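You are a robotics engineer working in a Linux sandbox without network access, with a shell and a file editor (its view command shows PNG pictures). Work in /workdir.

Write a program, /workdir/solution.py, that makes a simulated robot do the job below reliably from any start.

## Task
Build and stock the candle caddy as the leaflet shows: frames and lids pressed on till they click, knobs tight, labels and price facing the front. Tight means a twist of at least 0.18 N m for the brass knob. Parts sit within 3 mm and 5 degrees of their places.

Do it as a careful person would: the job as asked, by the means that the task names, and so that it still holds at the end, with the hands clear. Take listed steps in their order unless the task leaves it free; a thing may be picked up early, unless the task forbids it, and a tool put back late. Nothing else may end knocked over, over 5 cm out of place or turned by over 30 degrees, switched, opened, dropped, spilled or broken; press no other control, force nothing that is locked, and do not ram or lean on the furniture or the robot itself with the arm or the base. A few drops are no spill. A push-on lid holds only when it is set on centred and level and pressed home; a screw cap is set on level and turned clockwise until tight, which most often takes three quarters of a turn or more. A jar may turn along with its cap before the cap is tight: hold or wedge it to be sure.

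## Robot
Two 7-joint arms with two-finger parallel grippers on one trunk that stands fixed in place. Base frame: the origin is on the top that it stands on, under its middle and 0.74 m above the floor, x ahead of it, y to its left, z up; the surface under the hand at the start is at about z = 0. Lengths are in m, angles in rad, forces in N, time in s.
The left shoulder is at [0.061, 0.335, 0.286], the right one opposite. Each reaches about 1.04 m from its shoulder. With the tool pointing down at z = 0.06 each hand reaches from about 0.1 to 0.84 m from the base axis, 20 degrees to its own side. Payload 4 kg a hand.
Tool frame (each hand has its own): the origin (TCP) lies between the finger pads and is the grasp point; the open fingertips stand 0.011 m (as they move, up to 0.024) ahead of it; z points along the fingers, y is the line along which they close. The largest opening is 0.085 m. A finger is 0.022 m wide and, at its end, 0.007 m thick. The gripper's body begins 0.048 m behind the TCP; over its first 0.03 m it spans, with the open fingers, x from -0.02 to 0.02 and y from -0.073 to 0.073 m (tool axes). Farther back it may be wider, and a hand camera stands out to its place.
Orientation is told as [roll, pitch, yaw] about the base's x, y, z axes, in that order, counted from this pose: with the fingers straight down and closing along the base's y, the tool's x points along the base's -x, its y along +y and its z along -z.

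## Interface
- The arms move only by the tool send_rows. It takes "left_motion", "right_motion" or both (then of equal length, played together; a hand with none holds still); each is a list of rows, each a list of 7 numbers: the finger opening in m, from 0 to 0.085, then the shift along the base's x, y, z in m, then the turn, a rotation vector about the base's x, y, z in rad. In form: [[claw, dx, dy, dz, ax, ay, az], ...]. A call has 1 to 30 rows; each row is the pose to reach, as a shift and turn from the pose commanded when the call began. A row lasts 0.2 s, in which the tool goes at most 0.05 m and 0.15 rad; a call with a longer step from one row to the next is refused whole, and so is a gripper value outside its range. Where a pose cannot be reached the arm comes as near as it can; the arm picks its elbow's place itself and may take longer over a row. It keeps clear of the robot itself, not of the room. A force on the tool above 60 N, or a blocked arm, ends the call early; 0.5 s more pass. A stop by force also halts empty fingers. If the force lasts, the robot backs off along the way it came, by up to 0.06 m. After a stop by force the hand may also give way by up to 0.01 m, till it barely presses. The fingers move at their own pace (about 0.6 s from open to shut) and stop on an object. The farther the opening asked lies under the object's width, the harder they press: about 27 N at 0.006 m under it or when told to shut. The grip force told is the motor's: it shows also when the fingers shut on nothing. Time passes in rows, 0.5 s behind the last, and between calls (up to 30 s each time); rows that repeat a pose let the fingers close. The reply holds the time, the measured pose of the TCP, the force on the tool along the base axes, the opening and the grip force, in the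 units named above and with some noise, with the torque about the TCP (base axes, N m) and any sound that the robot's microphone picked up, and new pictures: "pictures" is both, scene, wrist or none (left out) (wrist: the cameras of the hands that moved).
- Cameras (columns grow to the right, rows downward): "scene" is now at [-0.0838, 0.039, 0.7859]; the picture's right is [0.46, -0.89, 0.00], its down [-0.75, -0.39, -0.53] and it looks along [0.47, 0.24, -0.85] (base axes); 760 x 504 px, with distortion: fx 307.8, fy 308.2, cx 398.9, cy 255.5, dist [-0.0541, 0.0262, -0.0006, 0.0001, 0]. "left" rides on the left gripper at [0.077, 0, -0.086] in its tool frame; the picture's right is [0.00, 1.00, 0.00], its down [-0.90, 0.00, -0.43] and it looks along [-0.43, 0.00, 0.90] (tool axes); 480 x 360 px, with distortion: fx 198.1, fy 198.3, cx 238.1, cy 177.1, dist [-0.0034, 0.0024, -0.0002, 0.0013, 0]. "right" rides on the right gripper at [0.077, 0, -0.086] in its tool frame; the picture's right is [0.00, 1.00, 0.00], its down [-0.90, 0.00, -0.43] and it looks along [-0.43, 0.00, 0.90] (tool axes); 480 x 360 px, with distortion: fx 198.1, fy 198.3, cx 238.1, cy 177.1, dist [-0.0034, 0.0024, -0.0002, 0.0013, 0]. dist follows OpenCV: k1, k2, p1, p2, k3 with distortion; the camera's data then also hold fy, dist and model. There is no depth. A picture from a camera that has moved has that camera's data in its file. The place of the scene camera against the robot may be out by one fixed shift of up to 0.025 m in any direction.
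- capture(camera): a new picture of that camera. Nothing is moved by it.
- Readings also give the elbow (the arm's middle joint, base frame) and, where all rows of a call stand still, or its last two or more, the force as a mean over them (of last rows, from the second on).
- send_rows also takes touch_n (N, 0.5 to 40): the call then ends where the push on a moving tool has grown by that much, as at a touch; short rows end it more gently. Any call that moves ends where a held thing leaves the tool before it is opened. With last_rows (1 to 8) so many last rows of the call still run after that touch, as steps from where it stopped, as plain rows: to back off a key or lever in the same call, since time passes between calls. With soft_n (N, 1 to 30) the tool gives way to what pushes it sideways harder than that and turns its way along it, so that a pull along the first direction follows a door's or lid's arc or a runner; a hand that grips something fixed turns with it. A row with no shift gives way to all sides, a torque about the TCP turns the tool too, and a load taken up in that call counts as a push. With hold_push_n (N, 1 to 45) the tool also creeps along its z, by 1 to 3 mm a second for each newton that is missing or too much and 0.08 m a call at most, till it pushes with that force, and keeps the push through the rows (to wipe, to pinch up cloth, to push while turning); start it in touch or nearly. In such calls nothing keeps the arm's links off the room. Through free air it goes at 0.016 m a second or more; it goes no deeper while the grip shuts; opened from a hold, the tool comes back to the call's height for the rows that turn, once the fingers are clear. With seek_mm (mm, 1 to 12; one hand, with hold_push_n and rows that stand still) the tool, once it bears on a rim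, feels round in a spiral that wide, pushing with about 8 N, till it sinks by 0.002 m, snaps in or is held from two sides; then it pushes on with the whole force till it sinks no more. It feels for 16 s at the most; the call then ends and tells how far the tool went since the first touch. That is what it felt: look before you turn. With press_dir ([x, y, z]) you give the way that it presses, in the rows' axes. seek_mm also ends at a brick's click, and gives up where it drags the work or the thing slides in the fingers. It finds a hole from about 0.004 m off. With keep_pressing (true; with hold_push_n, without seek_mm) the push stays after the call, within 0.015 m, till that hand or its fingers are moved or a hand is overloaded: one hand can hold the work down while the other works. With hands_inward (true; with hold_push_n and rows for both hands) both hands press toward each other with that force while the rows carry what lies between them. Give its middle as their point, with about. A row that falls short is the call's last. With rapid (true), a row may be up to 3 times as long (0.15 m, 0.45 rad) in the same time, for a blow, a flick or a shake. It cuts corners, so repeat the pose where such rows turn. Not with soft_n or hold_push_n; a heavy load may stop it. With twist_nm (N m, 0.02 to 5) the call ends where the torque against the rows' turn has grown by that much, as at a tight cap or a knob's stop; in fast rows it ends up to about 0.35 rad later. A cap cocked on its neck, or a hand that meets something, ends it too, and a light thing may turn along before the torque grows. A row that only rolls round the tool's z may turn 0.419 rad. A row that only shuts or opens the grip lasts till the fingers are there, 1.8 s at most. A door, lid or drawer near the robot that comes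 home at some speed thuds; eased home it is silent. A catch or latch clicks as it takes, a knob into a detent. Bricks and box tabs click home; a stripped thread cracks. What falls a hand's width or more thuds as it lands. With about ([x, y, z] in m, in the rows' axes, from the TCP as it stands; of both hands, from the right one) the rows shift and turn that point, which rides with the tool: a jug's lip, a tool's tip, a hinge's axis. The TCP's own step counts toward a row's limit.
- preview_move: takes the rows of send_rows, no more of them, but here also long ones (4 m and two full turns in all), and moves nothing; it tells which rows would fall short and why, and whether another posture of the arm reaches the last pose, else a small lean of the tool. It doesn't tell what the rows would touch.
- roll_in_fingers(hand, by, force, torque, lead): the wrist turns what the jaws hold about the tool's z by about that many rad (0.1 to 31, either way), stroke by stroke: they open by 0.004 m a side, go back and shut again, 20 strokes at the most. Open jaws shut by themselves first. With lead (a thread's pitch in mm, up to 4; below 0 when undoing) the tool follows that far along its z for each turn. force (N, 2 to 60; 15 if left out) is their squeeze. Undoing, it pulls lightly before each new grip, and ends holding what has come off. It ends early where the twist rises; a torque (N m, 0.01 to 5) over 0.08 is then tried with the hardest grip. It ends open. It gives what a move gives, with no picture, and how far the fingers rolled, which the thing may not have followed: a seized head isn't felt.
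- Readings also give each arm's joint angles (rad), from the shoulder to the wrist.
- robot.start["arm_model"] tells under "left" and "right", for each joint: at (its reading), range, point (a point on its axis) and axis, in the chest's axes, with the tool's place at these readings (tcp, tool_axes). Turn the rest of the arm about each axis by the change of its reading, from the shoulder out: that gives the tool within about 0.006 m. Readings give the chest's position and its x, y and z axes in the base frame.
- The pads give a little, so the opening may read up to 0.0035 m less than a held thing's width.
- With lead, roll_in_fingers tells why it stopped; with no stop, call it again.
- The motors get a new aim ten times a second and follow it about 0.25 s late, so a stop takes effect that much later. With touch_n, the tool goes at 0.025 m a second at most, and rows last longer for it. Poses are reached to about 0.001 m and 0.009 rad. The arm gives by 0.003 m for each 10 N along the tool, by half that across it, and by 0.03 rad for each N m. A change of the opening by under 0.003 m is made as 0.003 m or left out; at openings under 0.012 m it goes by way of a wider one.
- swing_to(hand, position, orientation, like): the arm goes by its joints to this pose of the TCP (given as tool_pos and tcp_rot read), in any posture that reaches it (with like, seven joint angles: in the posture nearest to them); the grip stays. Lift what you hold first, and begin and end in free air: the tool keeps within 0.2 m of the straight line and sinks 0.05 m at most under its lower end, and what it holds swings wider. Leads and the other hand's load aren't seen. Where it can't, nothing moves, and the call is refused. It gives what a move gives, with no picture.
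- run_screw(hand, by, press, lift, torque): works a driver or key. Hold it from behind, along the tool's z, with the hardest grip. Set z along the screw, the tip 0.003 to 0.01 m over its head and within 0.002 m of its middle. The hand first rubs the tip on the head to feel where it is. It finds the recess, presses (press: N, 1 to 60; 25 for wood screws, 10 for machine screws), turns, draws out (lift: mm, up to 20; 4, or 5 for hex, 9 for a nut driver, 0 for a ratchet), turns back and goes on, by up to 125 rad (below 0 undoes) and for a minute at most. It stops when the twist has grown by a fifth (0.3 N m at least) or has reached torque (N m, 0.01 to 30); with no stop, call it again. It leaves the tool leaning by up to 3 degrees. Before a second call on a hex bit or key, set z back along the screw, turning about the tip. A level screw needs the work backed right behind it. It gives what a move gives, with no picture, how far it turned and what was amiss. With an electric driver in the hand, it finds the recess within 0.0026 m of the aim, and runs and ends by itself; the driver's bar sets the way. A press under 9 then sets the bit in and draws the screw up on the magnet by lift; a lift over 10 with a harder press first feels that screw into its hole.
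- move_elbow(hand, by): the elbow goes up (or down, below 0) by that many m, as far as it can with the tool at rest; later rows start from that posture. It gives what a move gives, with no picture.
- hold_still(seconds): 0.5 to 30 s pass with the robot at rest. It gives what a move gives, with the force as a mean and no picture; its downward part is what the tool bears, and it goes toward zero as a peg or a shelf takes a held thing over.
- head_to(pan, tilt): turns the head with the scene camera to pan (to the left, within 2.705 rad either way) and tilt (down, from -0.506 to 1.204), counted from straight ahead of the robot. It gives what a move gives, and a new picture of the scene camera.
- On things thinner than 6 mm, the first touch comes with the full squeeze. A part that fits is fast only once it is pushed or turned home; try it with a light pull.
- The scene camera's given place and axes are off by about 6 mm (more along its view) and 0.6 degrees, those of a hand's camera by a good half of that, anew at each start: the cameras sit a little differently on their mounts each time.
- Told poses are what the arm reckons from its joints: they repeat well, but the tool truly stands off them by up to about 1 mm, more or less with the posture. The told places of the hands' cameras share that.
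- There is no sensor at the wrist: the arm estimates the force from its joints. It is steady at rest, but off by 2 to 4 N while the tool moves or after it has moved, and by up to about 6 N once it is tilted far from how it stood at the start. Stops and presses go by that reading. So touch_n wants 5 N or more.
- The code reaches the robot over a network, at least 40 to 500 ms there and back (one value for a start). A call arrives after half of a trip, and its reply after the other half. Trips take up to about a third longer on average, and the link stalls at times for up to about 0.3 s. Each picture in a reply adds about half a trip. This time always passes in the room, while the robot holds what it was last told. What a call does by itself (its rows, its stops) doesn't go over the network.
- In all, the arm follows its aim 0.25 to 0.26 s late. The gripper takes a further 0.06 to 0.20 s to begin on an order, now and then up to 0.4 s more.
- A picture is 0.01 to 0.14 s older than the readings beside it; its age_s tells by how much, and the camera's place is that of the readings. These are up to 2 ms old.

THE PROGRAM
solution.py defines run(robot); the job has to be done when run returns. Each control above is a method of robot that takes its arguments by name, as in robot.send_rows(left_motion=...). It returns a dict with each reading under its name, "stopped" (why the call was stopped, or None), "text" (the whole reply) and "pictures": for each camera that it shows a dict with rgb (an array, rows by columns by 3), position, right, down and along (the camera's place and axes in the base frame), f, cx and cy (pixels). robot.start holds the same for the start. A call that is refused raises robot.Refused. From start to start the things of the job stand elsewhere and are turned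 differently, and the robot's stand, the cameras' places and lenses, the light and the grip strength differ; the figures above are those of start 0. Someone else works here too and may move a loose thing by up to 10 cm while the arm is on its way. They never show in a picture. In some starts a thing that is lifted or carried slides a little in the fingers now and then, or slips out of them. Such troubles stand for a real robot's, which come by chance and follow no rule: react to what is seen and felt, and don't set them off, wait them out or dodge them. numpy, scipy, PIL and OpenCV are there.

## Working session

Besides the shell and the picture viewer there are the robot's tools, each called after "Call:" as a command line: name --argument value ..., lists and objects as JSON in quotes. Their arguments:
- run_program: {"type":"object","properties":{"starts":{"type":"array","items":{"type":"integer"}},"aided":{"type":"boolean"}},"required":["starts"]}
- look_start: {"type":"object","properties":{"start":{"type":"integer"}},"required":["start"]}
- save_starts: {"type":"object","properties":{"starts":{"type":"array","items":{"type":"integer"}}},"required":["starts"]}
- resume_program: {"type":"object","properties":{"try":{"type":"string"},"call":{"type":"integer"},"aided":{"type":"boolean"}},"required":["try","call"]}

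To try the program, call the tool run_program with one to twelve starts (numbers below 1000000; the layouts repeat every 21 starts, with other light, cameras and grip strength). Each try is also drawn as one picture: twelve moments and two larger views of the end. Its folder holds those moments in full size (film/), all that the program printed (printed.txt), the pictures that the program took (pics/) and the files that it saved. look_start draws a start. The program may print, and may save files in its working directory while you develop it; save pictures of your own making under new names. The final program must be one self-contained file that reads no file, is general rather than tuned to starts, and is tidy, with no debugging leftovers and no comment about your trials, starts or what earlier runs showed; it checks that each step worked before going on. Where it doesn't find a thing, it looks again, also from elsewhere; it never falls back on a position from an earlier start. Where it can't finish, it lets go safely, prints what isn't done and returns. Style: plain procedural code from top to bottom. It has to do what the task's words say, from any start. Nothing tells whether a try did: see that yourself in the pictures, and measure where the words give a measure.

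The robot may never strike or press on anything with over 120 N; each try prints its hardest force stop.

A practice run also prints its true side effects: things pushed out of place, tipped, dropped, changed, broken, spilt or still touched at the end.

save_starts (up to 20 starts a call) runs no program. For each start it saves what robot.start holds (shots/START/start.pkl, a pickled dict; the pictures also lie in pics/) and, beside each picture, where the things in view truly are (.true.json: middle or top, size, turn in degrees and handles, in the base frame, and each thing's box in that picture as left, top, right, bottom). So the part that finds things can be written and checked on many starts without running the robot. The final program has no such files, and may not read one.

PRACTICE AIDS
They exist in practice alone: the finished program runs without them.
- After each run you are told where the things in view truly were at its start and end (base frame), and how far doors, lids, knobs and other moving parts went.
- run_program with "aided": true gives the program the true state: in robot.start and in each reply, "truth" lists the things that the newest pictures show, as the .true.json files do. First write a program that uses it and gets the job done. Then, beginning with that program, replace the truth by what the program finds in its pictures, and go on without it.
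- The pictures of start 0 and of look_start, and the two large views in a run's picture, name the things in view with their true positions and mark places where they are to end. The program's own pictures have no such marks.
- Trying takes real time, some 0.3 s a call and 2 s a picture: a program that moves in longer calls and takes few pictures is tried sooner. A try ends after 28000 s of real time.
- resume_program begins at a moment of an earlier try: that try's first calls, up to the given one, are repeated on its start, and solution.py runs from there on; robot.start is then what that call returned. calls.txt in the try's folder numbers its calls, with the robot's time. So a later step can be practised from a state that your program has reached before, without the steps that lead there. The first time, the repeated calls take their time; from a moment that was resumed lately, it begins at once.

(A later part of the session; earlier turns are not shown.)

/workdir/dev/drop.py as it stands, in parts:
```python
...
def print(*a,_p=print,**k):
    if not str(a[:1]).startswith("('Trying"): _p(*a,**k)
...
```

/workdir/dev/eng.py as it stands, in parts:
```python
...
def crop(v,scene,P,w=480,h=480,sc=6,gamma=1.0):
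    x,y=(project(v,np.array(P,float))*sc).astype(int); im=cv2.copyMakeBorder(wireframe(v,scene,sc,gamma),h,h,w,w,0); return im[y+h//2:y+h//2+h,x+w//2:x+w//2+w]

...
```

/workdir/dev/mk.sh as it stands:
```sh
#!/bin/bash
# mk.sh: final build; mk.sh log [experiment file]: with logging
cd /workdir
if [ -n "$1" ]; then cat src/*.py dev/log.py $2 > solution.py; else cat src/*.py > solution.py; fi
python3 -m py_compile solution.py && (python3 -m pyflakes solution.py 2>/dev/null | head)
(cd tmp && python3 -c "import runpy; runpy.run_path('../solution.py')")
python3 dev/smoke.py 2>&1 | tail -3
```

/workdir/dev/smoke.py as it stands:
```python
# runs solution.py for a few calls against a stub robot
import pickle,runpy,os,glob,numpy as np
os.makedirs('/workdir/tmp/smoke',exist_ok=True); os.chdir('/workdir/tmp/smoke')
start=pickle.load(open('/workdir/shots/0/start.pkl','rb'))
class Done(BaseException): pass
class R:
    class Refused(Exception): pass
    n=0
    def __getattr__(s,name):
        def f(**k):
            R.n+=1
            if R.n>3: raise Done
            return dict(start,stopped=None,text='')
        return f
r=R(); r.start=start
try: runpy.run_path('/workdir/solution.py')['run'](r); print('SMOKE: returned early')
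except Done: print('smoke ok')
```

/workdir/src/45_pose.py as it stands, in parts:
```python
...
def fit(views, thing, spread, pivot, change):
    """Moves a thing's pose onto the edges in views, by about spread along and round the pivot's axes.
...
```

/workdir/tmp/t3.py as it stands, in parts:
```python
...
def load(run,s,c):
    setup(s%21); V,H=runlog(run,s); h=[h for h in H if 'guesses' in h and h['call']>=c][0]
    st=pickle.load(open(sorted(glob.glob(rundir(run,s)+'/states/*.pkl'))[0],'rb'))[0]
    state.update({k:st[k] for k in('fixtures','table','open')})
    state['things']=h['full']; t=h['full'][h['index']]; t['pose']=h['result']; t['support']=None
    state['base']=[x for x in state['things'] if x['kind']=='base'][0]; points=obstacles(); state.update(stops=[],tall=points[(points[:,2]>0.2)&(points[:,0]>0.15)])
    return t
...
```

```bash
cd /workdir && python3 - <<'E'
from PIL import Image, ImageDraw
import glob,json
fs=sorted(glob.glob('runs/052_start20/pics/*_left.png'))
sel=[f for f in fs if 272<=int(f.split('/')[-1][:3])<=447]
print(len(sel))
W=Image.new('RGB',(6*260,((len(sel)+5)//6)*260))
for i,f in enumerate(sel):
    im=Image.open(f).crop((165,110,315,260)).resize((260,260),Image.LANCZOS)
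    ImageDraw.Draw(im).text((4,4),f.split('/')[-1][:3],fill='red')
    W.paste(im,((i%6)*260,(i//6)*260))
    j=json.load(open(f[:-3]+'json'))
    print(f[-12:-9],[round(1000*x,1) for x in j['position']],[round(x,3) for x in j['right']])
W.save('tmp/s20.png')
E
```

```text
29
272 [486.9, 145.5, 225.5] [-0.002, -1.0, 0.002]
277 [638.4, -16.8, 181.1] [-0.384, -0.923, 0.003]
281 [641.0, -16.0, 110.7] [-0.383, -0.924, 0.003]
286 [456.0, 229.0, 213.1] [-0.036, -0.999, 0.008]
293 [454.7, 228.1, 250.9] [-0.036, -0.999, 0.003]
300 [488.1, 230.1, 226.0] [-0.002, -1.0, -0.0]
304 [650.0, -97.8, 181.1] [-0.381, -0.925, -0.002]
309 [649.9, -97.3, 110.5] [-0.381, -0.925, -0.003]
314 [459.1, 313.2, 213.2] [-0.03, -1.0, -0.008]
322 [455.5, 312.7, 214.0] [-0.038, -0.999, -0.007]
328 [456.2, 311.9, 214.3] [-0.029, -1.0, -0.014]
335 [457.3, 311.8, 215.1] [-0.03, -0.999, -0.018]
341 [454.9, 312.4, 215.3] [-0.029, -0.999, -0.018]
346 [455.8, 310.2, 214.1] [-0.038, -0.999, -0.014]
352 [456.7, 312.8, 214.2] [-0.03, -1.0, -0.015]
359 [458.2, 311.6, 214.8] [-0.03, -1.0, -0.014]
367 [454.7, 310.0, 212.4] [-0.038, -0.999, -0.019]
374 [454.1, 308.8, 214.8] [-0.038, -0.999, -0.018]
381 [454.5, 311.9, 214.2] [-0.031, -1.0, -0.013]
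386 [452.4, 309.5, 214.5] [-0.031, -0.999, -0.017]
392 [456.7, 311.6, 213.8] [-0.031, -1.0, -0.013]
397 [455.5, 308.4, 214.7] [-0.031, -0.999, -0.024]
405 [455.7, 310.6, 213.8] [-0.031, -1.0, -0.013]
413 [456.8, 310.5, 213.3] [-0.039, -0.999, -0.009]
419 [456.2, 311.1, 213.9] [-0.03, -1.0, -0.013]
424 [457.2, 310.9, 213.8] [-0.039, -0.999, -0.012]
430 [455.6, 312.6, 252.2] [-0.03, -1.0, -0.013]
438 [491.7, 314.3, 226.4] [-0.001, -1.0, 0.001]
447 [492.1, 313.9, 226.2] [-0.004, -1.0, -0.001]
```

View /workdir/tmp/s20.png

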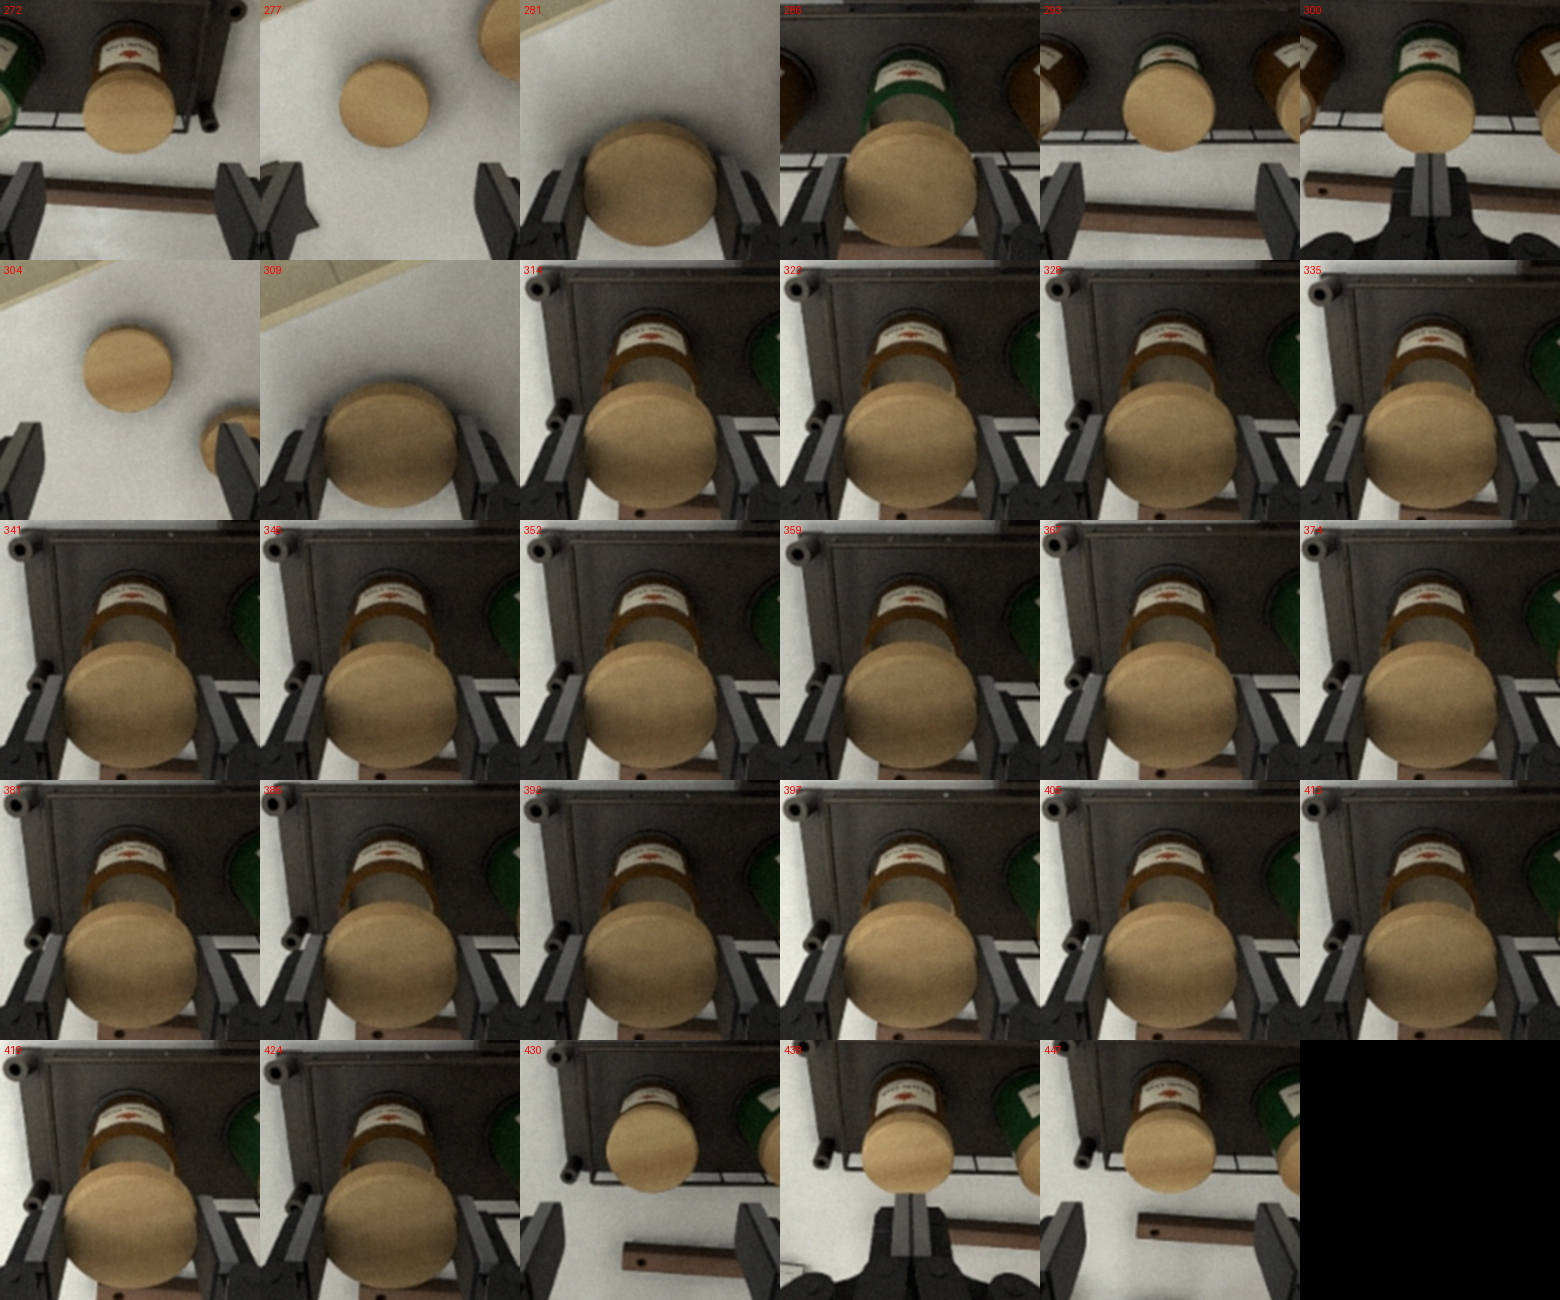

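```bash
cd /workdir && cat dev/log.py; grep -v " plan " runs/049_start141/log.txt | sed -n 95,135p | cut -c1-190
```

```text
# ---- development logging
import time as _time, pickle as _pickle, traceback as _tb, os as _os, sys as _sys
np.set_printoptions(precision=4,suppress=True,linewidth=200)
_log=open('log.txt','w'); _G=globals(); _S={'calls':0,'truth':[],'last':{},'t0':_time.time(),'depth':0}
_NAMES={'caddy base':'base','upper tier':'tier','wooden handle bar':'bar','small brown candle':'brown candle','small green candle':'green candle','chalk price sign':'sign','end frame':'frame','brass knob':'knob','small candle lid':'lid'}
def _L(*a): print(*a,file=_log,flush=True)
def _pp(P): return f"{(1000*P[:3,3]).round(1)} {np.degrees(Rotation.from_matrix(P[:3,:3]).as_euler('xyz')).round(1)}"
def _wrapf(name):
    def deco(f):
        inner=_G[name]; _G[name]=lambda *a,**k: f(inner,*a,**k)
    return deco
_minit=Mishap.__init__
def _mi(self,*a):
    _minit(self,*a); _L('!!! MISHAP',a,'call',_S['calls'],' < '.join(f.name for f in _tb.extract_stack()[::-1] if f.name[0] not in '_<')[:120])
Mishap.__init__=_mi
@_wrapf('call')
def _call(inner,control,**k):
    _S['calls']+=1; r=inner(control,**k)
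    if 'truth' in r and r.get('pictures'): _S['truth']=r['truth']['things'] if isinstance(r['truth'],dict) else r['truth']
    if control=='roll_in_fingers' and 'fingers rolled' not in r:
        _L('!!! KEYS',list(r)); r['fingers rolled']=float(r['text'].split('fingers rolled:')[1].split()[0])
    if control in('capture','hold_still') and not r.get('heard'): return r
    h=k.get('hand') or ('right' if 'right_motion' in k else 'left'); rows=k.get(h+'_motion',[]); s=state['readings']
    opts={a:b for a,b in k.items() if a not in(h+'_motion','hand','position','orientation','like','press_dir')}
    _L(f"  #{_S['calls']} t{s['t']:.0f} {h[0]} {control if control!='send_rows' else len(rows)} {opts or ''} p{(1000*tool(h)[:3,3]).round(1)} F{np.round(s[h+'_wrist_force'],0)} gap{1000*s[h+'_finger_gap']:.1f} sw{1000*(np.array(s[h+'_elbow'])-SHOULDER[h])@unit(np.cross(apply(tool(h),(0,0,-0.31))-SHOULDER[h],(0,0,1))):.0f} q7 {s[h+'_joint angles'][6]:.2f} J{s[h+'_joint angles'][0]:.1f},{s[h+'_joint angles'][2]:.1f}",
       *( ['STOP',r['stopped'].split('): ')[-1][:45]] if r.get('stopped') else []),*(['HEARD',r['heard']] if r.get('heard') else []))
    odd=[l for l in r['text'].split('\n') if l.split(':')[0] not in _S['known'] and 'mean force' not in l and 'joints allow' not in l and 'stopped' not in l and l.strip()]
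    if odd: _L('     TEXT',str(odd)[:400])
    return r
def _true(thing,pose):
    c=apply(pose,{'base':(0,-0.007,0)}.get(thing['kind'],(0,0,0)))
    T=[t for t in _S['truth'] if _NAMES.get(t['name'])==thing['kind']]
    if not T: return ''
    t=min(T,key=lambda t:np.hypot(t['centre'][0]-c[0],t['centre'][1]-c[1])+abs(t['foot_top_z'][0]-c[2]))
    dy=np.degrees(wrap(yaw_of(pose)-np.radians(t['yaw'])))
    if thing['kind'] in('frame','tier','bar'): dy=(dy+90)%180-90
    if thing['kind'] in('lid','knob'): dy=0
    return f"ERR {1000*(c[0]-t['centre'][0]):.1f} {1000*(c[1]-t['centre'][1]):.1f} {1000*(c[2]-t['foot_top_z'][0]):.1f} yaw {dy:.1f} tilt {t['tilt']}"
@_wrapf('take_view')
def _tv(inner,hand):
    v=inner(hand); v['call']=_S['calls']; v['hand']=hand
    _S.setdefault('views',[]).append(dict(call=v['call'],hand=hand,tool=v['tool'],gap=v['gap'],camera=v['camera'],truth=_S['truth'],things=[(t['kind'],t['pose']) for t in state['things']],load=state['load'] and [t is state['load']['thing'] for t in state['things']].index(True)))
    return v
@_wrapf('fit')
def _fit(inner,*a,**k):
    r=inner(*a,**k); _S.setdefault('fits',[]).append(r); return r
@_wrapf('home_in')
def _hi(inner,view,thing,spread,pivot=None):
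    _S['fits']=[]; P=inner(view,thing,spread,pivot); F=_S['fits']; Q=thing['pose']; b=max(F,key=lambda r:r[1]*min(r[2],30)-100*distance(r[0],Q))
    A=(Q if pivot is None else pivot)[:3,:3].T
    _S.setdefault('hi',[]).append(dict(call=view.get('call'),index=[t is thing for t in state['things']].index(True),start=Q,spread=spread,pivot=pivot,result=P,things=[(t['kind'],t['pose']) for t in state['things']],full=_pickle.loads(_pickle.dumps(state['things']))))
    _L(f"    fit@{view.get('call')} {thing['kind']} {'HELD ' if spread[2]==0.005 else ''}{'NONE ' if P is None else ''}q{b[1]:.2f} n{b[2]} x{len(F)} moved {(1000*A@(b[0][:3,3]-Q[:3,3])).round(1)} {(1000*A@turn_between(Q,b[0])).round(0)} at {(1000*b[0][:3,3]).round(1)}",_true(thing,b[0]))
    return P
for _n in('read_label','read_price'):
    @_wrapf(_n)
    def _rl(inner,views,thing):
        Q=thing['pose']; r=inner(views,thing); _L(f"    front@{views[-1].get('call')} {r} turned {np.degrees(turn_between(Q,thing['pose'])[2]):.1f} off camera {np.degrees(wrap(heading_of(views[-1]['tool'])-yaw_of(thing['pose'])+PI/2)):.0f}",_true(thing,thing['pose'])); return r
@_wrapf('plan')
def _plan(inner,thing,goal):
    t=_time.time(); r=inner(thing,goal)
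    _L(f"    plan {thing['kind']} {thing['pose'][:2,3].round(3)}",r and f"{r['hand']} e{r['effort']:.2f} head {np.degrees(heading_of(inverse(thing['pose'])@r['grasp'])):.0f} lean {np.arccos(min(1,-r['grip'][2,2])):.1f}",f'{_time.time()-t:.1f}s'); return r
@_wrapf('calibrate')
def _cal(inner,hand,base):
    inner(hand,base); _L('  mount',hand,_pp(state['mount'][hand]),'base',_pp(base['pose']),_true(base,base['pose']))
@_wrapf('survey')
def _sv(inner):
    inner()
    for t in state['things']: _L('   ',t['kind'],_pp(t['pose']))
@_wrapf('persist')
def _per(inner,action,*a):
    if action is _G['install']:
        _L(f"== install {a[0]['kind']} call {_S['calls']} t{state['readings']['t']:.0f} real {_time.time()-_S['t0']:.0f} cpu {_time.process_time():.0f}")
    def act(*b):
        try: return action(*b)
        except Mishap: raise
        except Exception: _L('!!! CRASH',_tb.format_exc()[-1500:]); raise
    return inner(act,*a)
@_wrapf('recover')
def _rec(inner):
    try: return inner()
    except Mishap: raise
    except Exception: _L('!!! CRASH',_tb.format_exc()[-1500:]); raise
@_wrapf('examine')
def _ex(inner,hand,thing,guesses):
    _S['fits']=[]; _L(' - examine',thing['kind'],len(guesses),_pp(guesses[0])); t=_time.time(); ok=inner(hand,thing,guesses); P=thing['pose'] if ok else None
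    _S.setdefault('hi',[]).append(dict(call=_S['calls'],index=[t is thing for t in state['things']].index(True),guesses=guesses,result=P,full=_pickle.loads(_pickle.dumps(state['things']))))
    best={}
    for r in _S['fits']:
        k=(round(lean_of(r[0])/PI*2),round(r[0][2,1]) if thing['kind']=='sign' else 0)
        if k not in best or r[1]**2*r[2]**.5>best[k][1]**2*best[k][2]**.5: best[k]=r
    _L(f"    examined@{_S['calls']}",' | '.join(f"{k} q{r[1]:.2f} n{r[2]}" for k,r in best.items()),'->',None if P is None else _pp(P),f'{_time.time()-t:.0f}s')
    if P is not None:
        m=middle_of(thing['kind'],P); T=[t for t in _S['truth'] if _NAMES.get(t['name'])==thing['kind']]
        if T: t=min(T,key=lambda t:np.linalg.norm(m[:3,3]-t['centre'])); _L('    TRUE middle err',(1000*(m[:3,3]-t['centre'])).round(1),'tilt',t['tilt'],'yaw',t['yaw'])
    return ok
@_wrapf('look_ahead')
def _la(inner,thing,support,seat):
    _S['fits']=[]; Q=support['pose']; inner(thing,support,seat)
    if thing['kind']=='knob' and _S['fits']: r=_S['fits'][-1]; _L(f"    stud@{_S['calls']} q{r[1]:.2f} n{r[2]} moved {(1000*(r[0]-Q)[:3,3]).round(1)}",_true(support,r[0]))
for _n in('press_on','make_way','stand_up','true_up','fetch','set_down','let_go','search','stopover','put_back','press_lid','screw_on','inspect','look_ahead','find_front','withdraw'):
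    def _mk(n):
        @_wrapf(n)
        def _w(inner,*a):
            _L(' -',n); return inner(*a)
    _mk(_n)
@_wrapf('easiest')
def _ea(inner,kind,goal,used):
    used=list(used); _os.makedirs('states',exist_ok=True)
    _pickle.dump(({k:v for k,v in state.items() if k not in('robot','readings')},used),open(f"states/{_S['calls']}.pkl",'wb'))
    return inner(kind,goal,used)
@_wrapf('run')
def _run(inner,robot):
    _S['known']=set(robot.start)|{'taken','heard'}
    try: (_G.get('_experiment') or inner)(robot)
    except Exception as e: print('CRASH',repr(e)[:100]); _L('!!! CRASH',_tb.format_exc()[-2000:])
    finally:
        _pickle.dump((_S.get('views'),_S.get('hi')),open('views.pkl','wb'))
        _L(f"END calls {_S['calls']} t{state['readings']['t']:.0f} real {_time.time()-_S['t0']:.0f} cpu {_time.process_time():.0f}")
 - fetch
  #94 t180 l 3  p[427.9 476.9 110.8] F[ 1.  2. -0.] gap63.3 sw100 q7 0.22 J0.1,0.7
    fit@96 base q0.90 n120 x21 moved [-1.3  0.5 -0. ] [ 0.  0. -3.] at [384.8 264.   -0. ] ERR -1.3 -1.3 -0.0 yaw 0.1 tilt 0
    fit@96 knob q0.91 n30 x19 moved [-0.8 -3.2  0. ] [-0. -0. -0.] at [495.2 508.8   0. ] ERR -0.8 -0.2 0.0 yaw 0.0 tilt 0
    fit@96 green candle q0.62 n40 x21 moved [ 4.1 -4.5 -0. ] [-0. -0.  0.] at [436.1 579.5  -0. ] ERR -0.9 -0.5 -0.0 yaw -58.0 tilt 0
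    fit@96 brown candle q0.89 n106 x21 moved [0.2 0.3 0. ] [ 0. -0.  0.] at [428.1 476.2   0. ] ERR -0.9 -0.8 0.0 yaw -0.2 tilt 0
  #97 t187 l 4 {'touch_n': 6} p[427.1 476.4  50.9] F[0. 2. 0.] gap63.3 sw102 q7 0.34 J0.0,0.6
  #98 t188 l 1  p[428.9 475.6  52.5] F[ 0.  2. -0.] gap63.3 sw102 q7 0.34 J0.1,0.6
  #99 t189 l 1  p[428.1 476.8  51.3] F[ 1.  1. -0.] gap63.3 sw103 q7 0.33 J0.0,0.6
  #100 t191 l 1  p[428.2 476.8  51.3] F[1. 1. 0.] gap46.7 sw102 q7 0.33 J0.0,0.6
    fit@102 brown candle q0.83 n119 x5 moved [ 0.2 -0.1  0. ] [ 0.  0. -0.] at [428.1 476.4   0. ] ERR -0.9 -0.6 0.0 yaw -0.2 tilt 0
  #103 t194 l 4  p[428.  476.1 111.8] F[ 0.  2. -4.] gap46.7 sw102 q7 0.22 J0.1,0.7
 - set_down
  #104 t197 l 10  p[392.2 178.9 102.9] F[-0.  1. -3.] gap46.7 sw72 q7 -0.10 J0.8,0.6
    fit@106 brown candle HELD q0.94 n104 x1 moved [ 0.2  0.2 -1.9] [-0. -9. -0.] at [392.5 179.4  53.1] ERR -0.5 0.4 1.1 yaw -0.1 tilt 0
    front@106 True turned 0.0 off camera 0 ERR -0.5 0.4 1.1 yaw -0.0 tilt 0
    fit@106 base q0.97 n438 x1 moved [ 1.5 -0.2 -0. ] [0. 0. 4.] at [384.8 265.6  -0. ] ERR -1.2 0.2 -0.0 yaw 0.4 tilt 0
  #107 t201 l 3 {'touch_n': 6} p[392.2 181.8  73.1] F[ 0.  2. -4.] gap46.7 sw71 q7 -0.06 J0.8,0.5
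  #108 t202 l 1  p[392.6 180.8  72.9] F[-0.  2. -4.] gap46.7 sw71 q7 -0.06 J0.8,0.5
  #109 t204 l 14 {'touch_n': 6} p[392.7 180.6  63.2] F[ 1.  1. -0.] gap46.7 sw71 q7 -0.04 J0.8,0.5 STOP the force on the tool changed by as much as w
 - let_go
  #110 t205 l 1  p[392.7 180.7  63.1] F[ 1.  1. -1.] gap63.3 sw71 q7 -0.04 J0.8,0.5
  #111 t206 l 4  p[391.8 180.9 123.2] F[ 0.  1. -2.] gap63.3 sw69 q7 -0.16 J0.9,0.6
 - inspect
    fit@113 brown candle q0.95 n79 x1 moved [-0.6  0.4  0. ] [ 0.  0. -0.] at [392.5 180.3  11.7] ERR -0.5 0.3 -0.3 yaw 0.4 tilt 0
    front@113 True turned 0.2 off camera 0 ERR -0.5 0.3 -0.3 yaw 0.6 tilt 0
== install green candle call 113 t207 real 152 cpu 13
 - make_way
 - find_front
  #114 t212 l 15  p[435.4 563.5 145.2] F[-0. -0. -2.] gap63.3 sw32 q7 2.00 J-0.2,0.3
    fit@116 green candle q1.00 n65 x1 moved [ 0.5 -0.  -0. ] [-0.  0.  0.] at [436.6 579.5  -0. ] ERR -0.4 -0.5 -0.0 yaw -58.0 tilt 0
    front@116 False turned 54.0 off camera -54 ERR -0.4 -0.5 -0.0 yaw -4.0 tilt 0
  #117 t216 l 7  p[447.8 567.6 145. ] F[-1.  1. -2.] gap63.3 sw68 q7 1.37 J-0.1,0.5
    fit@119 green candle q0.65 n50 x21 moved [-0.1  0.  -0. ] [-0.  0.  0.] at [436.5 579.4  -0. ] ERR -0.5 -0.6 -0.0 yaw -4.0 tilt 0
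    front@119 True turned 3.3 off camera -12 ERR -0.5 -0.6 -0.0 yaw -0.7 tilt 0
 - fetch
  #120 t220 l 4  p[435.3 579.7 111.8] F[ 0.  1. -1.] gap63.3 sw59 q7 1.46 J-0.3,0.4
    fit@122 brown candle q1.00 n26 x1 moved [ 0.6 -3.6 -0. ] [-0.  0.  0.] at [448.6 660.4  -0. ] ERR -1.4 -0.6 -0.0 yaw 164.0 tilt 0
    fit@122 knob q0.94 n32 x1 moved [ 0.1 -0.7  0. ] [-0.  0. -0.] at [495.4 508.1   0. ] ERR -0.6 -0.9 0.0 yaw 0.0 tilt 0
    fit@122 green candle q0.89 n108 x21 moved [ 0.3  0.3 -0. ] [ 0. -0.  0.] at [436.4 579.8  -0. ] ERR -0.6 -0.2 -0.0 yaw -0.7 tilt 0
  #123 t226 l 5 {'touch_n': 6} p[435.9 580.1  51.3] F[ 0.  2. -2.] gap63.3 sw62 q7 1.52 J-0.3,0.4
```

```bash
cd /workdir && cat src/45_pose.py; grep -n "HANDLING = " -B6 -A14 src/*.py | cut -d- -f3- ; ls dev
```

```text
FIXED = 1e-5                           # the spread of what is known


def nudge(change):
    return frame(change[:3], turn(*change[3:]))


def solve(residuals, change, spread, scale, worth=60):
    """Robust least squares for a small change, whose parts are expected within their spread.

    Neighbouring edges err alike, so all residuals together count as worth independent ones."""
    for _ in range(4):
        misfit = residuals(change)
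        slopes = np.column_stack([(residuals(change + step) - misfit) / 1e-5 for step in 1e-5 * np.eye(len(change))])
        weights = min(1, worth / len(misfit)) / (scale ** 2 + misfit ** 2) / (1 + (misfit / (3 * scale)) ** 2)
        change = change - np.linalg.solve((slopes.T * weights) @ slopes + np.diag(spread ** -2.0),
                                          (slopes.T * weights) @ misfit + change / spread ** 2)
    return change


def fast_in(thing, other):
    return thing["support"] is other and thing.get("fast", False)


def surroundings(view, thing):
    """What may hide a thing in a view, or lie behind it."""
    near = [other for other in state["things"] if other is not thing and not fast_in(other, thing) and (
        in_picture(view, project(view, apply(other["pose"], SURFACES[other["kind"]][::20])), -20).any())]
    return [(hand_solids(view["gap"]), view["tool"])] + [(SHAPES[other["kind"]], other["pose"]) for other in near]


def solids_of(thing):
    """A thing's shape as far as it is known, with its label and with the parts that are fast in it."""
    solids, colour = SHAPES[thing["kind"]], thing["kind"].split()[0]
    if family(thing["kind"]) == "candle" and is_tipped(thing["pose"]):
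        solids = solids[:2] + [disc(0, 0, (0, 0.0476), 0.0235, colour)]
    elif family(thing["kind"]) == "candle" and thing.get("front"):
        solids = solids + label(colour)
    elif thing["kind"] == "lid" and is_tipped(thing["pose"]):
        solids = solids[:2] + [dict(solids[2], paint=PAINT_INDEX["label"])]
    return solids + [dict(solid, pose=inverse(thing["pose"]) @ other["pose"] @ solid["pose"])
                     for other in state["things"] if fast_in(other, thing) for solid in SHAPES[other["kind"]]]


def fit(views, thing, spread, pivot, change):
    """Moves a thing's pose onto the edges in views, by about spread along and round the pivot's axes.

    Begins at a guessed change. Returns the pose, the share of the expected edges that are there, and their number."""
    rest, solids = inverse(pivot) @ thing["pose"], solids_of(thing)
    spread, scenes = np.array(spread), [surroundings(view, thing) for view in views]
    if is_round(thing["kind"]) and abs(thing["pose"][2, 2]) > 0.95:
        spread[5] = FIXED
    for reach in (5, 3, 2):
        pose = pivot @ nudge(change) @ rest
        expected = [expected_edges(view, solids, pose, scene) for view, scene in zip(views, scenes)]
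        edges = [(view, find_edges(view, some, reach)) for view, some in zip(views, expected) if some]
        found = np.concatenate([np.zeros(0, bool)] + [some["found"] for _, some in edges])
        if found.sum() < 8:
            return thing["pose"], 0.0, 0

        def misfits(c):
            return np.concatenate([misses(view, some, pivot @ nudge(c) @ rest, SWELL) for view, some in edges])[found]

        change = solve(misfits, change, spread, reach / 6)
    count = (np.abs(misfits(change)) < 0.8).sum()
    return pivot @ nudge(change) @ rest, count / len(found), count


def take_view(hand):
    """A picture from a hand's camera at rest, with the table's colour as white."""
    call("hold_still", seconds=0.5)
    picture = call("capture", camera=hand)["pictures"][hand]
    u, _, v = np.linalg.svd(np.column_stack([picture[axis] for axis in ("right", "down", "along")]))
    told = frame(picture["position"], u @ v)
    view = {"rgb": np.array(picture["rgb"], np.float32), "told": told, "camera": told @ state["mount"][hand],
            "tool": tool(hand), "gap": float(reading(hand, "finger_gap")), "dist": np.array(picture["dist"], float),
            "lens": np.array([[picture["f"], 0, picture["cx"]], [0, picture["fy"], picture["cy"]], [0, 0, 1]], float)}
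    return whiten(view)


def whiten(view):
    rows, columns = view["rgb"].shape[:2]
    pixels = np.stack(np.meshgrid(np.arange(0, columns, 6), np.arange(0, rows, 6)), -1).reshape(-1, 2)
    rays, eye = rays_of(view, pixels), view["camera"][:3, 3]
    x, y, _ = (eye - rays * eye[2] / np.minimum(rays[:, 2:], -1e-3)).T
    table = (x > 0.05) & (x < 0.6) & (y > -0.3) & (y < 0.78)
    colours = view["rgb"][pixels[:, 1], pixels[:, 0]][table | (table.mean() < 0.15)]
    brightness = colours.sum(1)
    return dict(view, rgb=view["rgb"] / np.median(colours[brightness >= np.percentile(brightness, 78)], axis=0))
#   width       between the pads; heading: the camera's side; leans: of the hand, the best first
#   directions  in how many the grip can be turned round the part; even: whether the part fits in each of them
#   lift        from this far above, the part is looked at and taken; hover: the same for its seat
#   entry       this far above its seat the part first meets it; depth: once below this, it is in
Handling = namedtuple("Handling", "spots lowest middles width heading leans directions even lift hover entry depth")
LEANS = (0, -0.2, 0.2, -0.4, 0.4, -0.6, 0.6)
src/60_plan.py:14:HANDLING = {
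    "candle": Handling([(0, 0, 0.046)], 0.031, [0.038], 0.047, -PI / 2, LEANS, 24, False, 0.06, 0.04, 0.008, 0.004),
    "lid": Handling([(0, 0, 0.012)], 0.0045, [0.002], 0.0485, 0, LEANS[:5], 16, True, 0.07, 0.035, 0.006, 0.0034),
    "frame": Handling([(0, 0, 0.2)], 0.186, [0.14, 0.17, 0.2], 0.016, 0, LEANS[:5], 2, True, 0.085, 0.05, 0.024, 0.012),
    "tier": Handling([(0, 0, 0.023)], 0.006, [0.012], 0.0595, 0, LEANS[:5], 2, True, 0.13, 0.16, 0.135, 0.01),
    "bar": Handling([(x, 0, 0.009) for x in (0.05, 0.085, -0.11, 0.12)], 0.002, [0.008], 0.022, 0, LEANS, 2, True,
                    0.08, 0.06, 0.028, 0.008),
    "knob": Handling([(0, 0, 0.012)], 0.0045, [0.011], 0.0255, 0, LEANS[:1], 16, True, 0.07, 0.035, 0.0065, 0.003),
    "sign": Handling([(0, y, 0.021) for y in (-0.006, -0.0085)], 0.0125, [0.015], 0.06, -PI / 2, (0.3, 0.2, 0.4, 0.55),
                     1, False, 0.07, 0.045, 0.01, 0.005),
    "stand": Handling([(0, 0, 0.011)], 0.005, [0.009], 0.04, 0, LEANS[:5], 2, False, 0.07, 0.05, 0.002, 0.003)}
SPARE = 0.016                          # the fingers open this much wider than what they take
SQUEEZE = 0.0075                       # and are told to shut this much narrower
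SKIM = 0.001                           # the fingertips stay this far over the table

base.py
c.sh
cam.py
d.sh
drop.py
eng.py
ex1.py
ex10.py
ex2.py
ex3.py
ex4.py
ex5.py
ex6.py
ex7.py
ex8.py
ex9.py
j.sh
kin.py
lg.sh
log.py
m.sh
mk.sh
mont.py
probes.py
res.sh
resume.py
score.py
smoke.py
sub.py
xp.py
```

```bash
cd /workdir && cat > tmp/lids.py <<'E'
import glob,re,numpy as np,collections
R=[]
num=lambda s:[float(x) for x in s.split()]
for f in sorted(glob.glob('runs/04[3459]_start*/log.txt')+glob.glob('runs/05[01]_start*/log.txt')):
    L=[l for l in open(f) if ' plan ' not in l]
    cur=None; insp={}
    for i,l in enumerate(L):
        if l.startswith('== install'): kind=l.split()[2]; cur=None
        if l.startswith(' - '):
            if cur is not None and cur['fits']: R.append(cur)
            cur=None; sect=l.strip()
            if sect=='- set_down' and kind=='lid': cur=dict(f=f[5:17],fits=[],held=[])
        m=re.match(r'\s+fit@(\d+) (\w+) candle (HELD |NONE )*q([\d.]+) n(\d+) x(\d+) moved \[(.*?)\] \[(.*?)\] at \[(.*?)\] (ERR (\S+) (\S+))?',l)
        if m and cur is not None:
            cur['fits'].append(dict(call=m[1],col=m[2],q=float(m[4]),n=int(m[5]),moved=num(m[7]),at=num(m[9]),err=(float(m[11]),float(m[12])) if m[10] else (np.nan,np.nan)))
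        m=re.match(r'\s+fit@(\d+) lid HELD (NONE )*q([\d.]+) n(\d+) x(\d+) moved \[(.*?)\] \[(.*?)\]',l)
        if m and cur is not None: cur['held'].append((float(m[3]),num(m[6]),num(m[7])))
print(len(R),collections.Counter(len(r['fits']) for r in R))
for col in('brown','green'):
  for up in(0,1):
    S=[r['fits'][0] for r in R if r['fits'][0]['col']==col and (r['fits'][0]['at'][2]>100)==up]
    mv=np.array([s['moved'][:2] for s in S]); q=np.array([s['q'] for s in S]); n=np.array([s['n'] for s in S])
    print(col,up,len(S),'moved mean',mv.mean(0).round(2),'sd',mv.std(0).round(2),'max',np.abs(mv).max(0),'q pct',np.percentile(q,[0,5,25,50]).round(2),'n',np.percentile(n,[0,5,50]))
for r in R:
    if len(r['fits'])>1 or np.hypot(*r['fits'][0]['moved'][:2])>1.2 or r['fits'][0]['q']<0.66:
        print(r['f'],r['fits'][0]['call'],r['fits'][0]['col'],r['fits'][0]['at'][2],len(r['fits']),[(s['q'],s['n'],s['moved'][:2],s['err']) for s in r['fits'][:3]],r['held'][:1])
E
python3 tmp/lids.py | cut -c1-260
```

```text
294 Counter({1: 286, 2: 6, 14: 2})
brown 0 117 moved mean [ 0.04 -0.18] sd [0.49 0.39] max [1.1 1.3] q pct [0.73 0.9  0.93 0.95] n [18. 22. 50.]
brown 1 57 moved mean [-0.2  -0.11] sd [0.47 0.41] max [1.4 1.7] q pct [0.75 0.81 0.92 0.94] n [10. 12. 50.]
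green 0 62 moved mean [-0.42  0.05] sd [0.53 0.41] max [1.7 1.5] q pct [0.89 0.91 0.95 0.97] n [19. 21. 49.]
green 1 58 moved mean [ 0.15 -0.29] sd [0.57 0.38] max [1.4 1.6] q pct [0.89 0.92 0.93 0.95] n [22. 27. 50.]
043_start102 199 green 11.7 1 [(1.0, 23, [-1.2, -0.5], (-0.2, -0.1))] [(0.89, [0.8, -0.2, -0.9], [10.0, -7.0, 0.0])]
043_start103 174 brown 11.7 2 [(0.93, 43, [-0.7, -0.8], (-0.1, 0.2)), (0.89, 41, [0.6, -0.3], (0.1, 0.8))] [(0.9, [0.2, 0.3, -1.5], [20.0, -21.0, 0.0])]
043_start108 168 brown 11.7 1 [(1.0, 53, [0.9, -1.1], (-1.0, 0.8))] [(0.93, [0.2, 0.5, -0.9], [-21.0, -21.0, -0.0])]
043_start111 465 green 130.7 1 [(1.0, 58, [1.3, 0.2], (-0.3, 0.0))] [(1.0, [1.1, -0.3, -0.9], [10.0, -21.0, 0.0])]
044_start118 165 brown 11.7 1 [(0.92, 33, [-0.1, -1.2], (-0.2, 0.5))] [(0.99, [0.2, -0.1, -0.2], [-36.0, -21.0, 0.0])]
044_start118 206 green 11.7 1 [(0.96, 27, [-1.4, -0.2], (-0.6, 0.2))] [(0.94, [0.9, -0.2, -1.3], [-28.0, -21.0, 0.0])]
044_start119 193 green 11.7 2 [(0.97, 61, [-0.6, 0.1], (0.3, -0.3)), (0.95, 55, [-0.3, -0.0], (0.3, -0.6))] [(0.97, [-0.2, -0.1, -0.7], [-2.0, -18.0, -0.0])]
044_start120 202 brown 11.7 1 [(0.92, 45, [1.1, 0.5], (-1.2, 0.8))] [(0.99, [1.0, -0.3, -0.8], [14.0, -11.0, 0.0])]
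044_start120 403 green 130.7 1 [(0.93, 43, [1.2, -0.1], (-1.4, -0.1))] [(0.98, [1.0, -0.4, -0.6], [15.0, -19.0, 0.0])]
044_start123 184 brown 11.7 1 [(1.0, 21, [-1.1, -1.3], (0.9, 1.2))] [(0.99, [0.8, -0.3, -1.3], [-6.0, 0.0, 0.0])]
044_start123 208 green 11.7 1 [(0.97, 34, [-1.7, -0.6], (1.6, 0.5))] [(0.95, [0.8, 0.7, -0.5], [-7.0, -8.0, -0.0])]
044_start123 454 green 130.7 1 [(0.92, 22, [-1.0, -1.3], (-0.1, 1.4))] [(0.94, [0.3, 1.0, -0.4], [-7.0, -27.0, -0.0])]
045_start132 503 green 130.7 1 [(1.0, 50, [1.4, -0.7], (-1.2, 0.0))] [(0.97, [0.2, 0.6, -0.9], [-37.0, -20.0, -0.0])]
049_start141 407 green 130.7 2 [(0.95, 54, [0.0, -0.2], (-1.2, -0.1)), (0.95, 53, [0.0, 0.2], (-0.4, -0.1))] [(1.0, [0.4, 0.6, -1.4], [-24.0, -5.0, -0.0])]
049_start144 203 green 11.7 1 [(0.95, 21, [-1.7, -1.5], (-0.5, 0.5))] [(0.94, [0.4, -0.3, -0.3], [-0.0, -12.0, 0.0])]
049_start144 441 brown 130.7 1 [(0.88, 43, [-0.7, -1.1], (0.2, 0.2))] [(0.95, [0.5, -0.1, -0.8], [-16.0, -4.0, -0.0])]
049_start147 407 green 130.7 1 [(0.92, 56, [1.2, -0.1], (-0.9, 1.3))] [(0.99, [0.2, -0.2, 0.2], [16.0, -35.0, 0.0])]
050_start151 948 green 11.7 14 [(0.91, 20, [1.2, -0.7], (-1.4, 1.1)), (0.86, 19, [-0.4, -0.0], (-1.2, 0.7)), (0.77, 17, [0.5, -0.0], (-1.4, 1.1))] [(0.67, [-0.9, 0.3, 0.2], [14.0, 14.0, -0.0])]
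050_start151 1033 green 11.7 14 [(0.91, 20, [-0.1, 0.1], (-1.3, 1.4)), (0.91, 20, [-0.2, 0.1], (-1.3, 1.2)), (0.95, 21, [-0.1, -0.1], (-1.2, 1.1))] [(0.65, [0.3, -0.2, -0.0], [8.0, 20.0, 0.0])]
050_start151 1347 brown 130.7 2 [(0.9, 47, [-0.5, -0.3], (-0.8, -0.3)), (0.94, 45, [0.7, 1.2], (-0.2, -0.1))] [(1.0, [-0.3, 0.1, -0.0], [-12.0, -22.0, -0.0])]
050_start152 1302 green 11.7 1 [(0.95, 19, [-0.9, 0.9], (0.8, -0.1))] [(0.58, [-0.2, 0.4, -1.2], [-18.0, 39.0, -0.0])]
050_start153 303 green 11.7 2 [(0.98, 59, [-0.3, 0.2], (0.6, -0.4)), (0.98, 55, [-0.1, 0.7], (-0.1, 0.5))] [(0.95, [-0.2, -0.4, -0.1], [3.0, -31.0, 0.0])]
050_start155 504 green 130.7 2 [(0.95, 52, [-0.4, -0.6], (0.7, 0.4)), (0.95, 40, [0.4, -0.3], (0.0, 0.9))] [(0.99, [0.4, 0.7, -0.2], [5.0, -26.0, 0.0])]
050_start155 572 brown 130.7 1 [(0.97, 34, [1.4, -1.7], (0.9, 0.5))] [(0.93, [2.5, 0.1, -2.0], [-0.0, -13.0, 0.0])]
050_start156 260 brown 11.7 1 [(1.0, 21, [0.6, -1.1], (0.1, -0.8))] [(0.96, [0.7, 0.1, -0.5], [4.0, -15.0, 0.0])]
050_start156 1126 brown 11.7 1 [(0.9, 19, [-1.0, -0.7], (-0.6, -0.3))] [(0.97, [2.3, 0.1, -2.1], [13.0, -19.0, -0.0])]
050_start156 1346 green 130.7 1 [(1.0, 23, [0.9, -1.0], (-0.4, -0.3))] [(0.91, [-0.1, 0.0, 0.2], [-6.0, -39.0, -0.0])]
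051_start159 606 green 130.7 1 [(0.96, 27, [0.4, -1.6], (0.5, 0.4))] [(0.93, [3.0, 0.7, -2.8], [11.0, -12.0, 0.0])]
051_start160 220 green 11.7 1 [(0.95, 21, [-1.2, -0.3], (0.2, 0.3))] [(0.96, [0.5, -0.3, -1.7], [12.0, -29.0, 0.0])]
```

```bash
cd /workdir && cp -r src bak/src_1240 && dev/mk.sh log
```

```text
smoke ok
```

Call:
run_program --starts '[20,168]' --aided true

```text
start 20: the program ran to its end; ended at 1323 s after 607 calls; force stops 0; side effects: none; picture: runs/053_start20/film.png
truly, at the start (base frame, m): caddy base middle [0.388, 0.231, 0.018], turned 89.0 degrees; upper tier middle [0.53, 0.25, 0.014], turned 90.0 degrees; wooden handle bar middle [0.233, 0.183, 0.008], turned 85.0 degrees; small brown candle middle [0.391, 0.432, 0.031], turned 130.0 degrees; small green candle middle [0.445, 0.56, 0.031], turned -119.0 degrees; small brown candle middle [0.459, 0.638, 0.031], turned 85.0 degrees; small green candle middle [0.355, 0.52, 0.031], turned -131.0 degrees; small brown candle middle [0.305, 0.641, 0.031], turned 174.0 degrees; chalk price sign middle [0.538, 0.692, 0.023], turned 120.0 degrees; end frame middle [0.244, -0.136, 0.131], turned 72.0 degrees; brass knob middle [0.587, 0.442, 0.012], turned 92.0 degrees; end frame middle [0.272, -0.05, 0.131], turned 72.0 degrees; brass knob middle [0.549, 0.53, 0.012], turned 110.0 degrees; small candle lid middle [0.571, 0.014, 0.009], turned -138.0 degrees; small candle lid middle [0.581, -0.067, 0.009], turned 82.0 degrees; small candle lid middle [0.51, -0.189, 0.009], turned 72.0 degrees
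truly, at the end (base frame, m): caddy base middle [0.388, 0.231, 0.018], turned 89.0 degrees; upper tier middle [0.381, 0.229, 0.142], turned 89.0 degrees; wooden handle bar middle [0.381, 0.229, 0.242], turned 89.0 degrees; small brown candle middle [0.379, 0.146, 0.043], turned 89.0 degrees; small green candle middle [0.379, 0.179, 0.162], turned 89.0 degrees; small brown candle middle [0.383, 0.316, 0.043], turned 90.0 degrees; small green candle middle [0.381, 0.231, 0.043], turned 89.0 degrees; small brown candle middle [0.381, 0.279, 0.162], turned 89.0 degrees; chalk price sign middle [0.439, 0.229, 0.025], turned 89.0 degrees; end frame middle [0.384, 0.376, 0.137], turned 89.0 degrees; brass knob middle [0.377, 0.086, 0.262], turned 29.0 degrees; end frame middle [0.377, 0.086, 0.137], turned 89.0 degrees; brass knob middle [0.384, 0.376, 0.262], turned -155.0 degrees; small candle lid middle [0.381, 0.231, 0.077], turned -117.0 degrees; small candle lid middle [0.383, 0.316, 0.077], turned 103.0 degrees; small candle lid middle [0.381, 0.279, 0.196], turned 116.0 degrees
The caddy is built and stocked.

start 168: the program ran to its end; ended at 1560 s after 614 calls; force stops 0; side effects: none; picture: runs/053_start168/film.png
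truly, at the start (base frame, m): caddy base middle [0.374, 0.226, 0.018], turned 86.0 degrees; upper tier middle [0.513, 0.259, 0.014], turned 91.0 degrees; wooden handle bar middle [0.18, 0.222, 0.008], turned -94.0 degrees; small brown candle middle [0.438, 0.478, 0.031], turned 98.0 degrees; small green candle middle [0.421, 0.565, 0.031], turned 43.0 degrees; small brown candle middle [0.344, 0.687, 0.031], turned 103.0 degrees; small green candle middle [0.281, 0.519, 0.031], turned 104.0 degrees; small brown candle middle [0.243, 0.618, 0.031], turned 174.0 degrees; chalk price sign middle [0.553, 0.686, 0.023], turned 111.0 degrees; end frame middle [0.278, -0.141, 0.131], turned 82.0 degrees; brass knob middle [0.571, 0.471, 0.012], turned 115.0 degrees; end frame middle [0.29, -0.052, 0.131], turned 82.0 degrees; brass knob middle [0.544, 0.552, 0.012], turned 101.0 degrees; small candle lid middle [0.564, 0.027, 0.009], turned 107.0 degrees; small candle lid middle [0.528, -0.05, 0.009], turned 111.0 degrees; small candle lid middle [0.563, -0.187, 0.009], turned 86.0 degrees
truly, at the end (base frame, m): caddy base middle [0.374, 0.225, 0.018], turned 86.0 degrees; upper tier middle [0.367, 0.225, 0.142], turned 85.0 degrees; wooden handle bar middle [0.367, 0.226, 0.242], turned -94.0 degrees; small brown candle middle [0.36, 0.141, 0.043], turned 87.0 degrees; small green candle middle [0.364, 0.176, 0.162], turned 85.0 degrees; small brown candle middle [0.371, 0.275, 0.162], turned 86.0 degrees; small green candle middle [0.367, 0.225, 0.043], turned 86.0 degrees; small brown candle middle [0.373, 0.311, 0.043], turned 86.0 degrees; chalk price sign middle [0.425, 0.22, 0.025], turned 85.0 degrees; end frame middle [0.378, 0.37, 0.137], turned 86.0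 degrees; brass knob middle [0.356, 0.081, 0.262], turned 46.0 degrees; end frame middle [0.356, 0.081, 0.137], turned 86.0 degrees; brass knob middle [0.378, 0.37, 0.262], turned -144.0 degrees; small candle lid middle [0.367, 0.225, 0.077], turned 102.0 degrees; small candle lid middle [0.373, 0.311, 0.077], turned 130.0 degrees; small candle lid middle [0.371, 0.275, 0.196], turned 125.0 degrees
The caddy is built and stocked.
```

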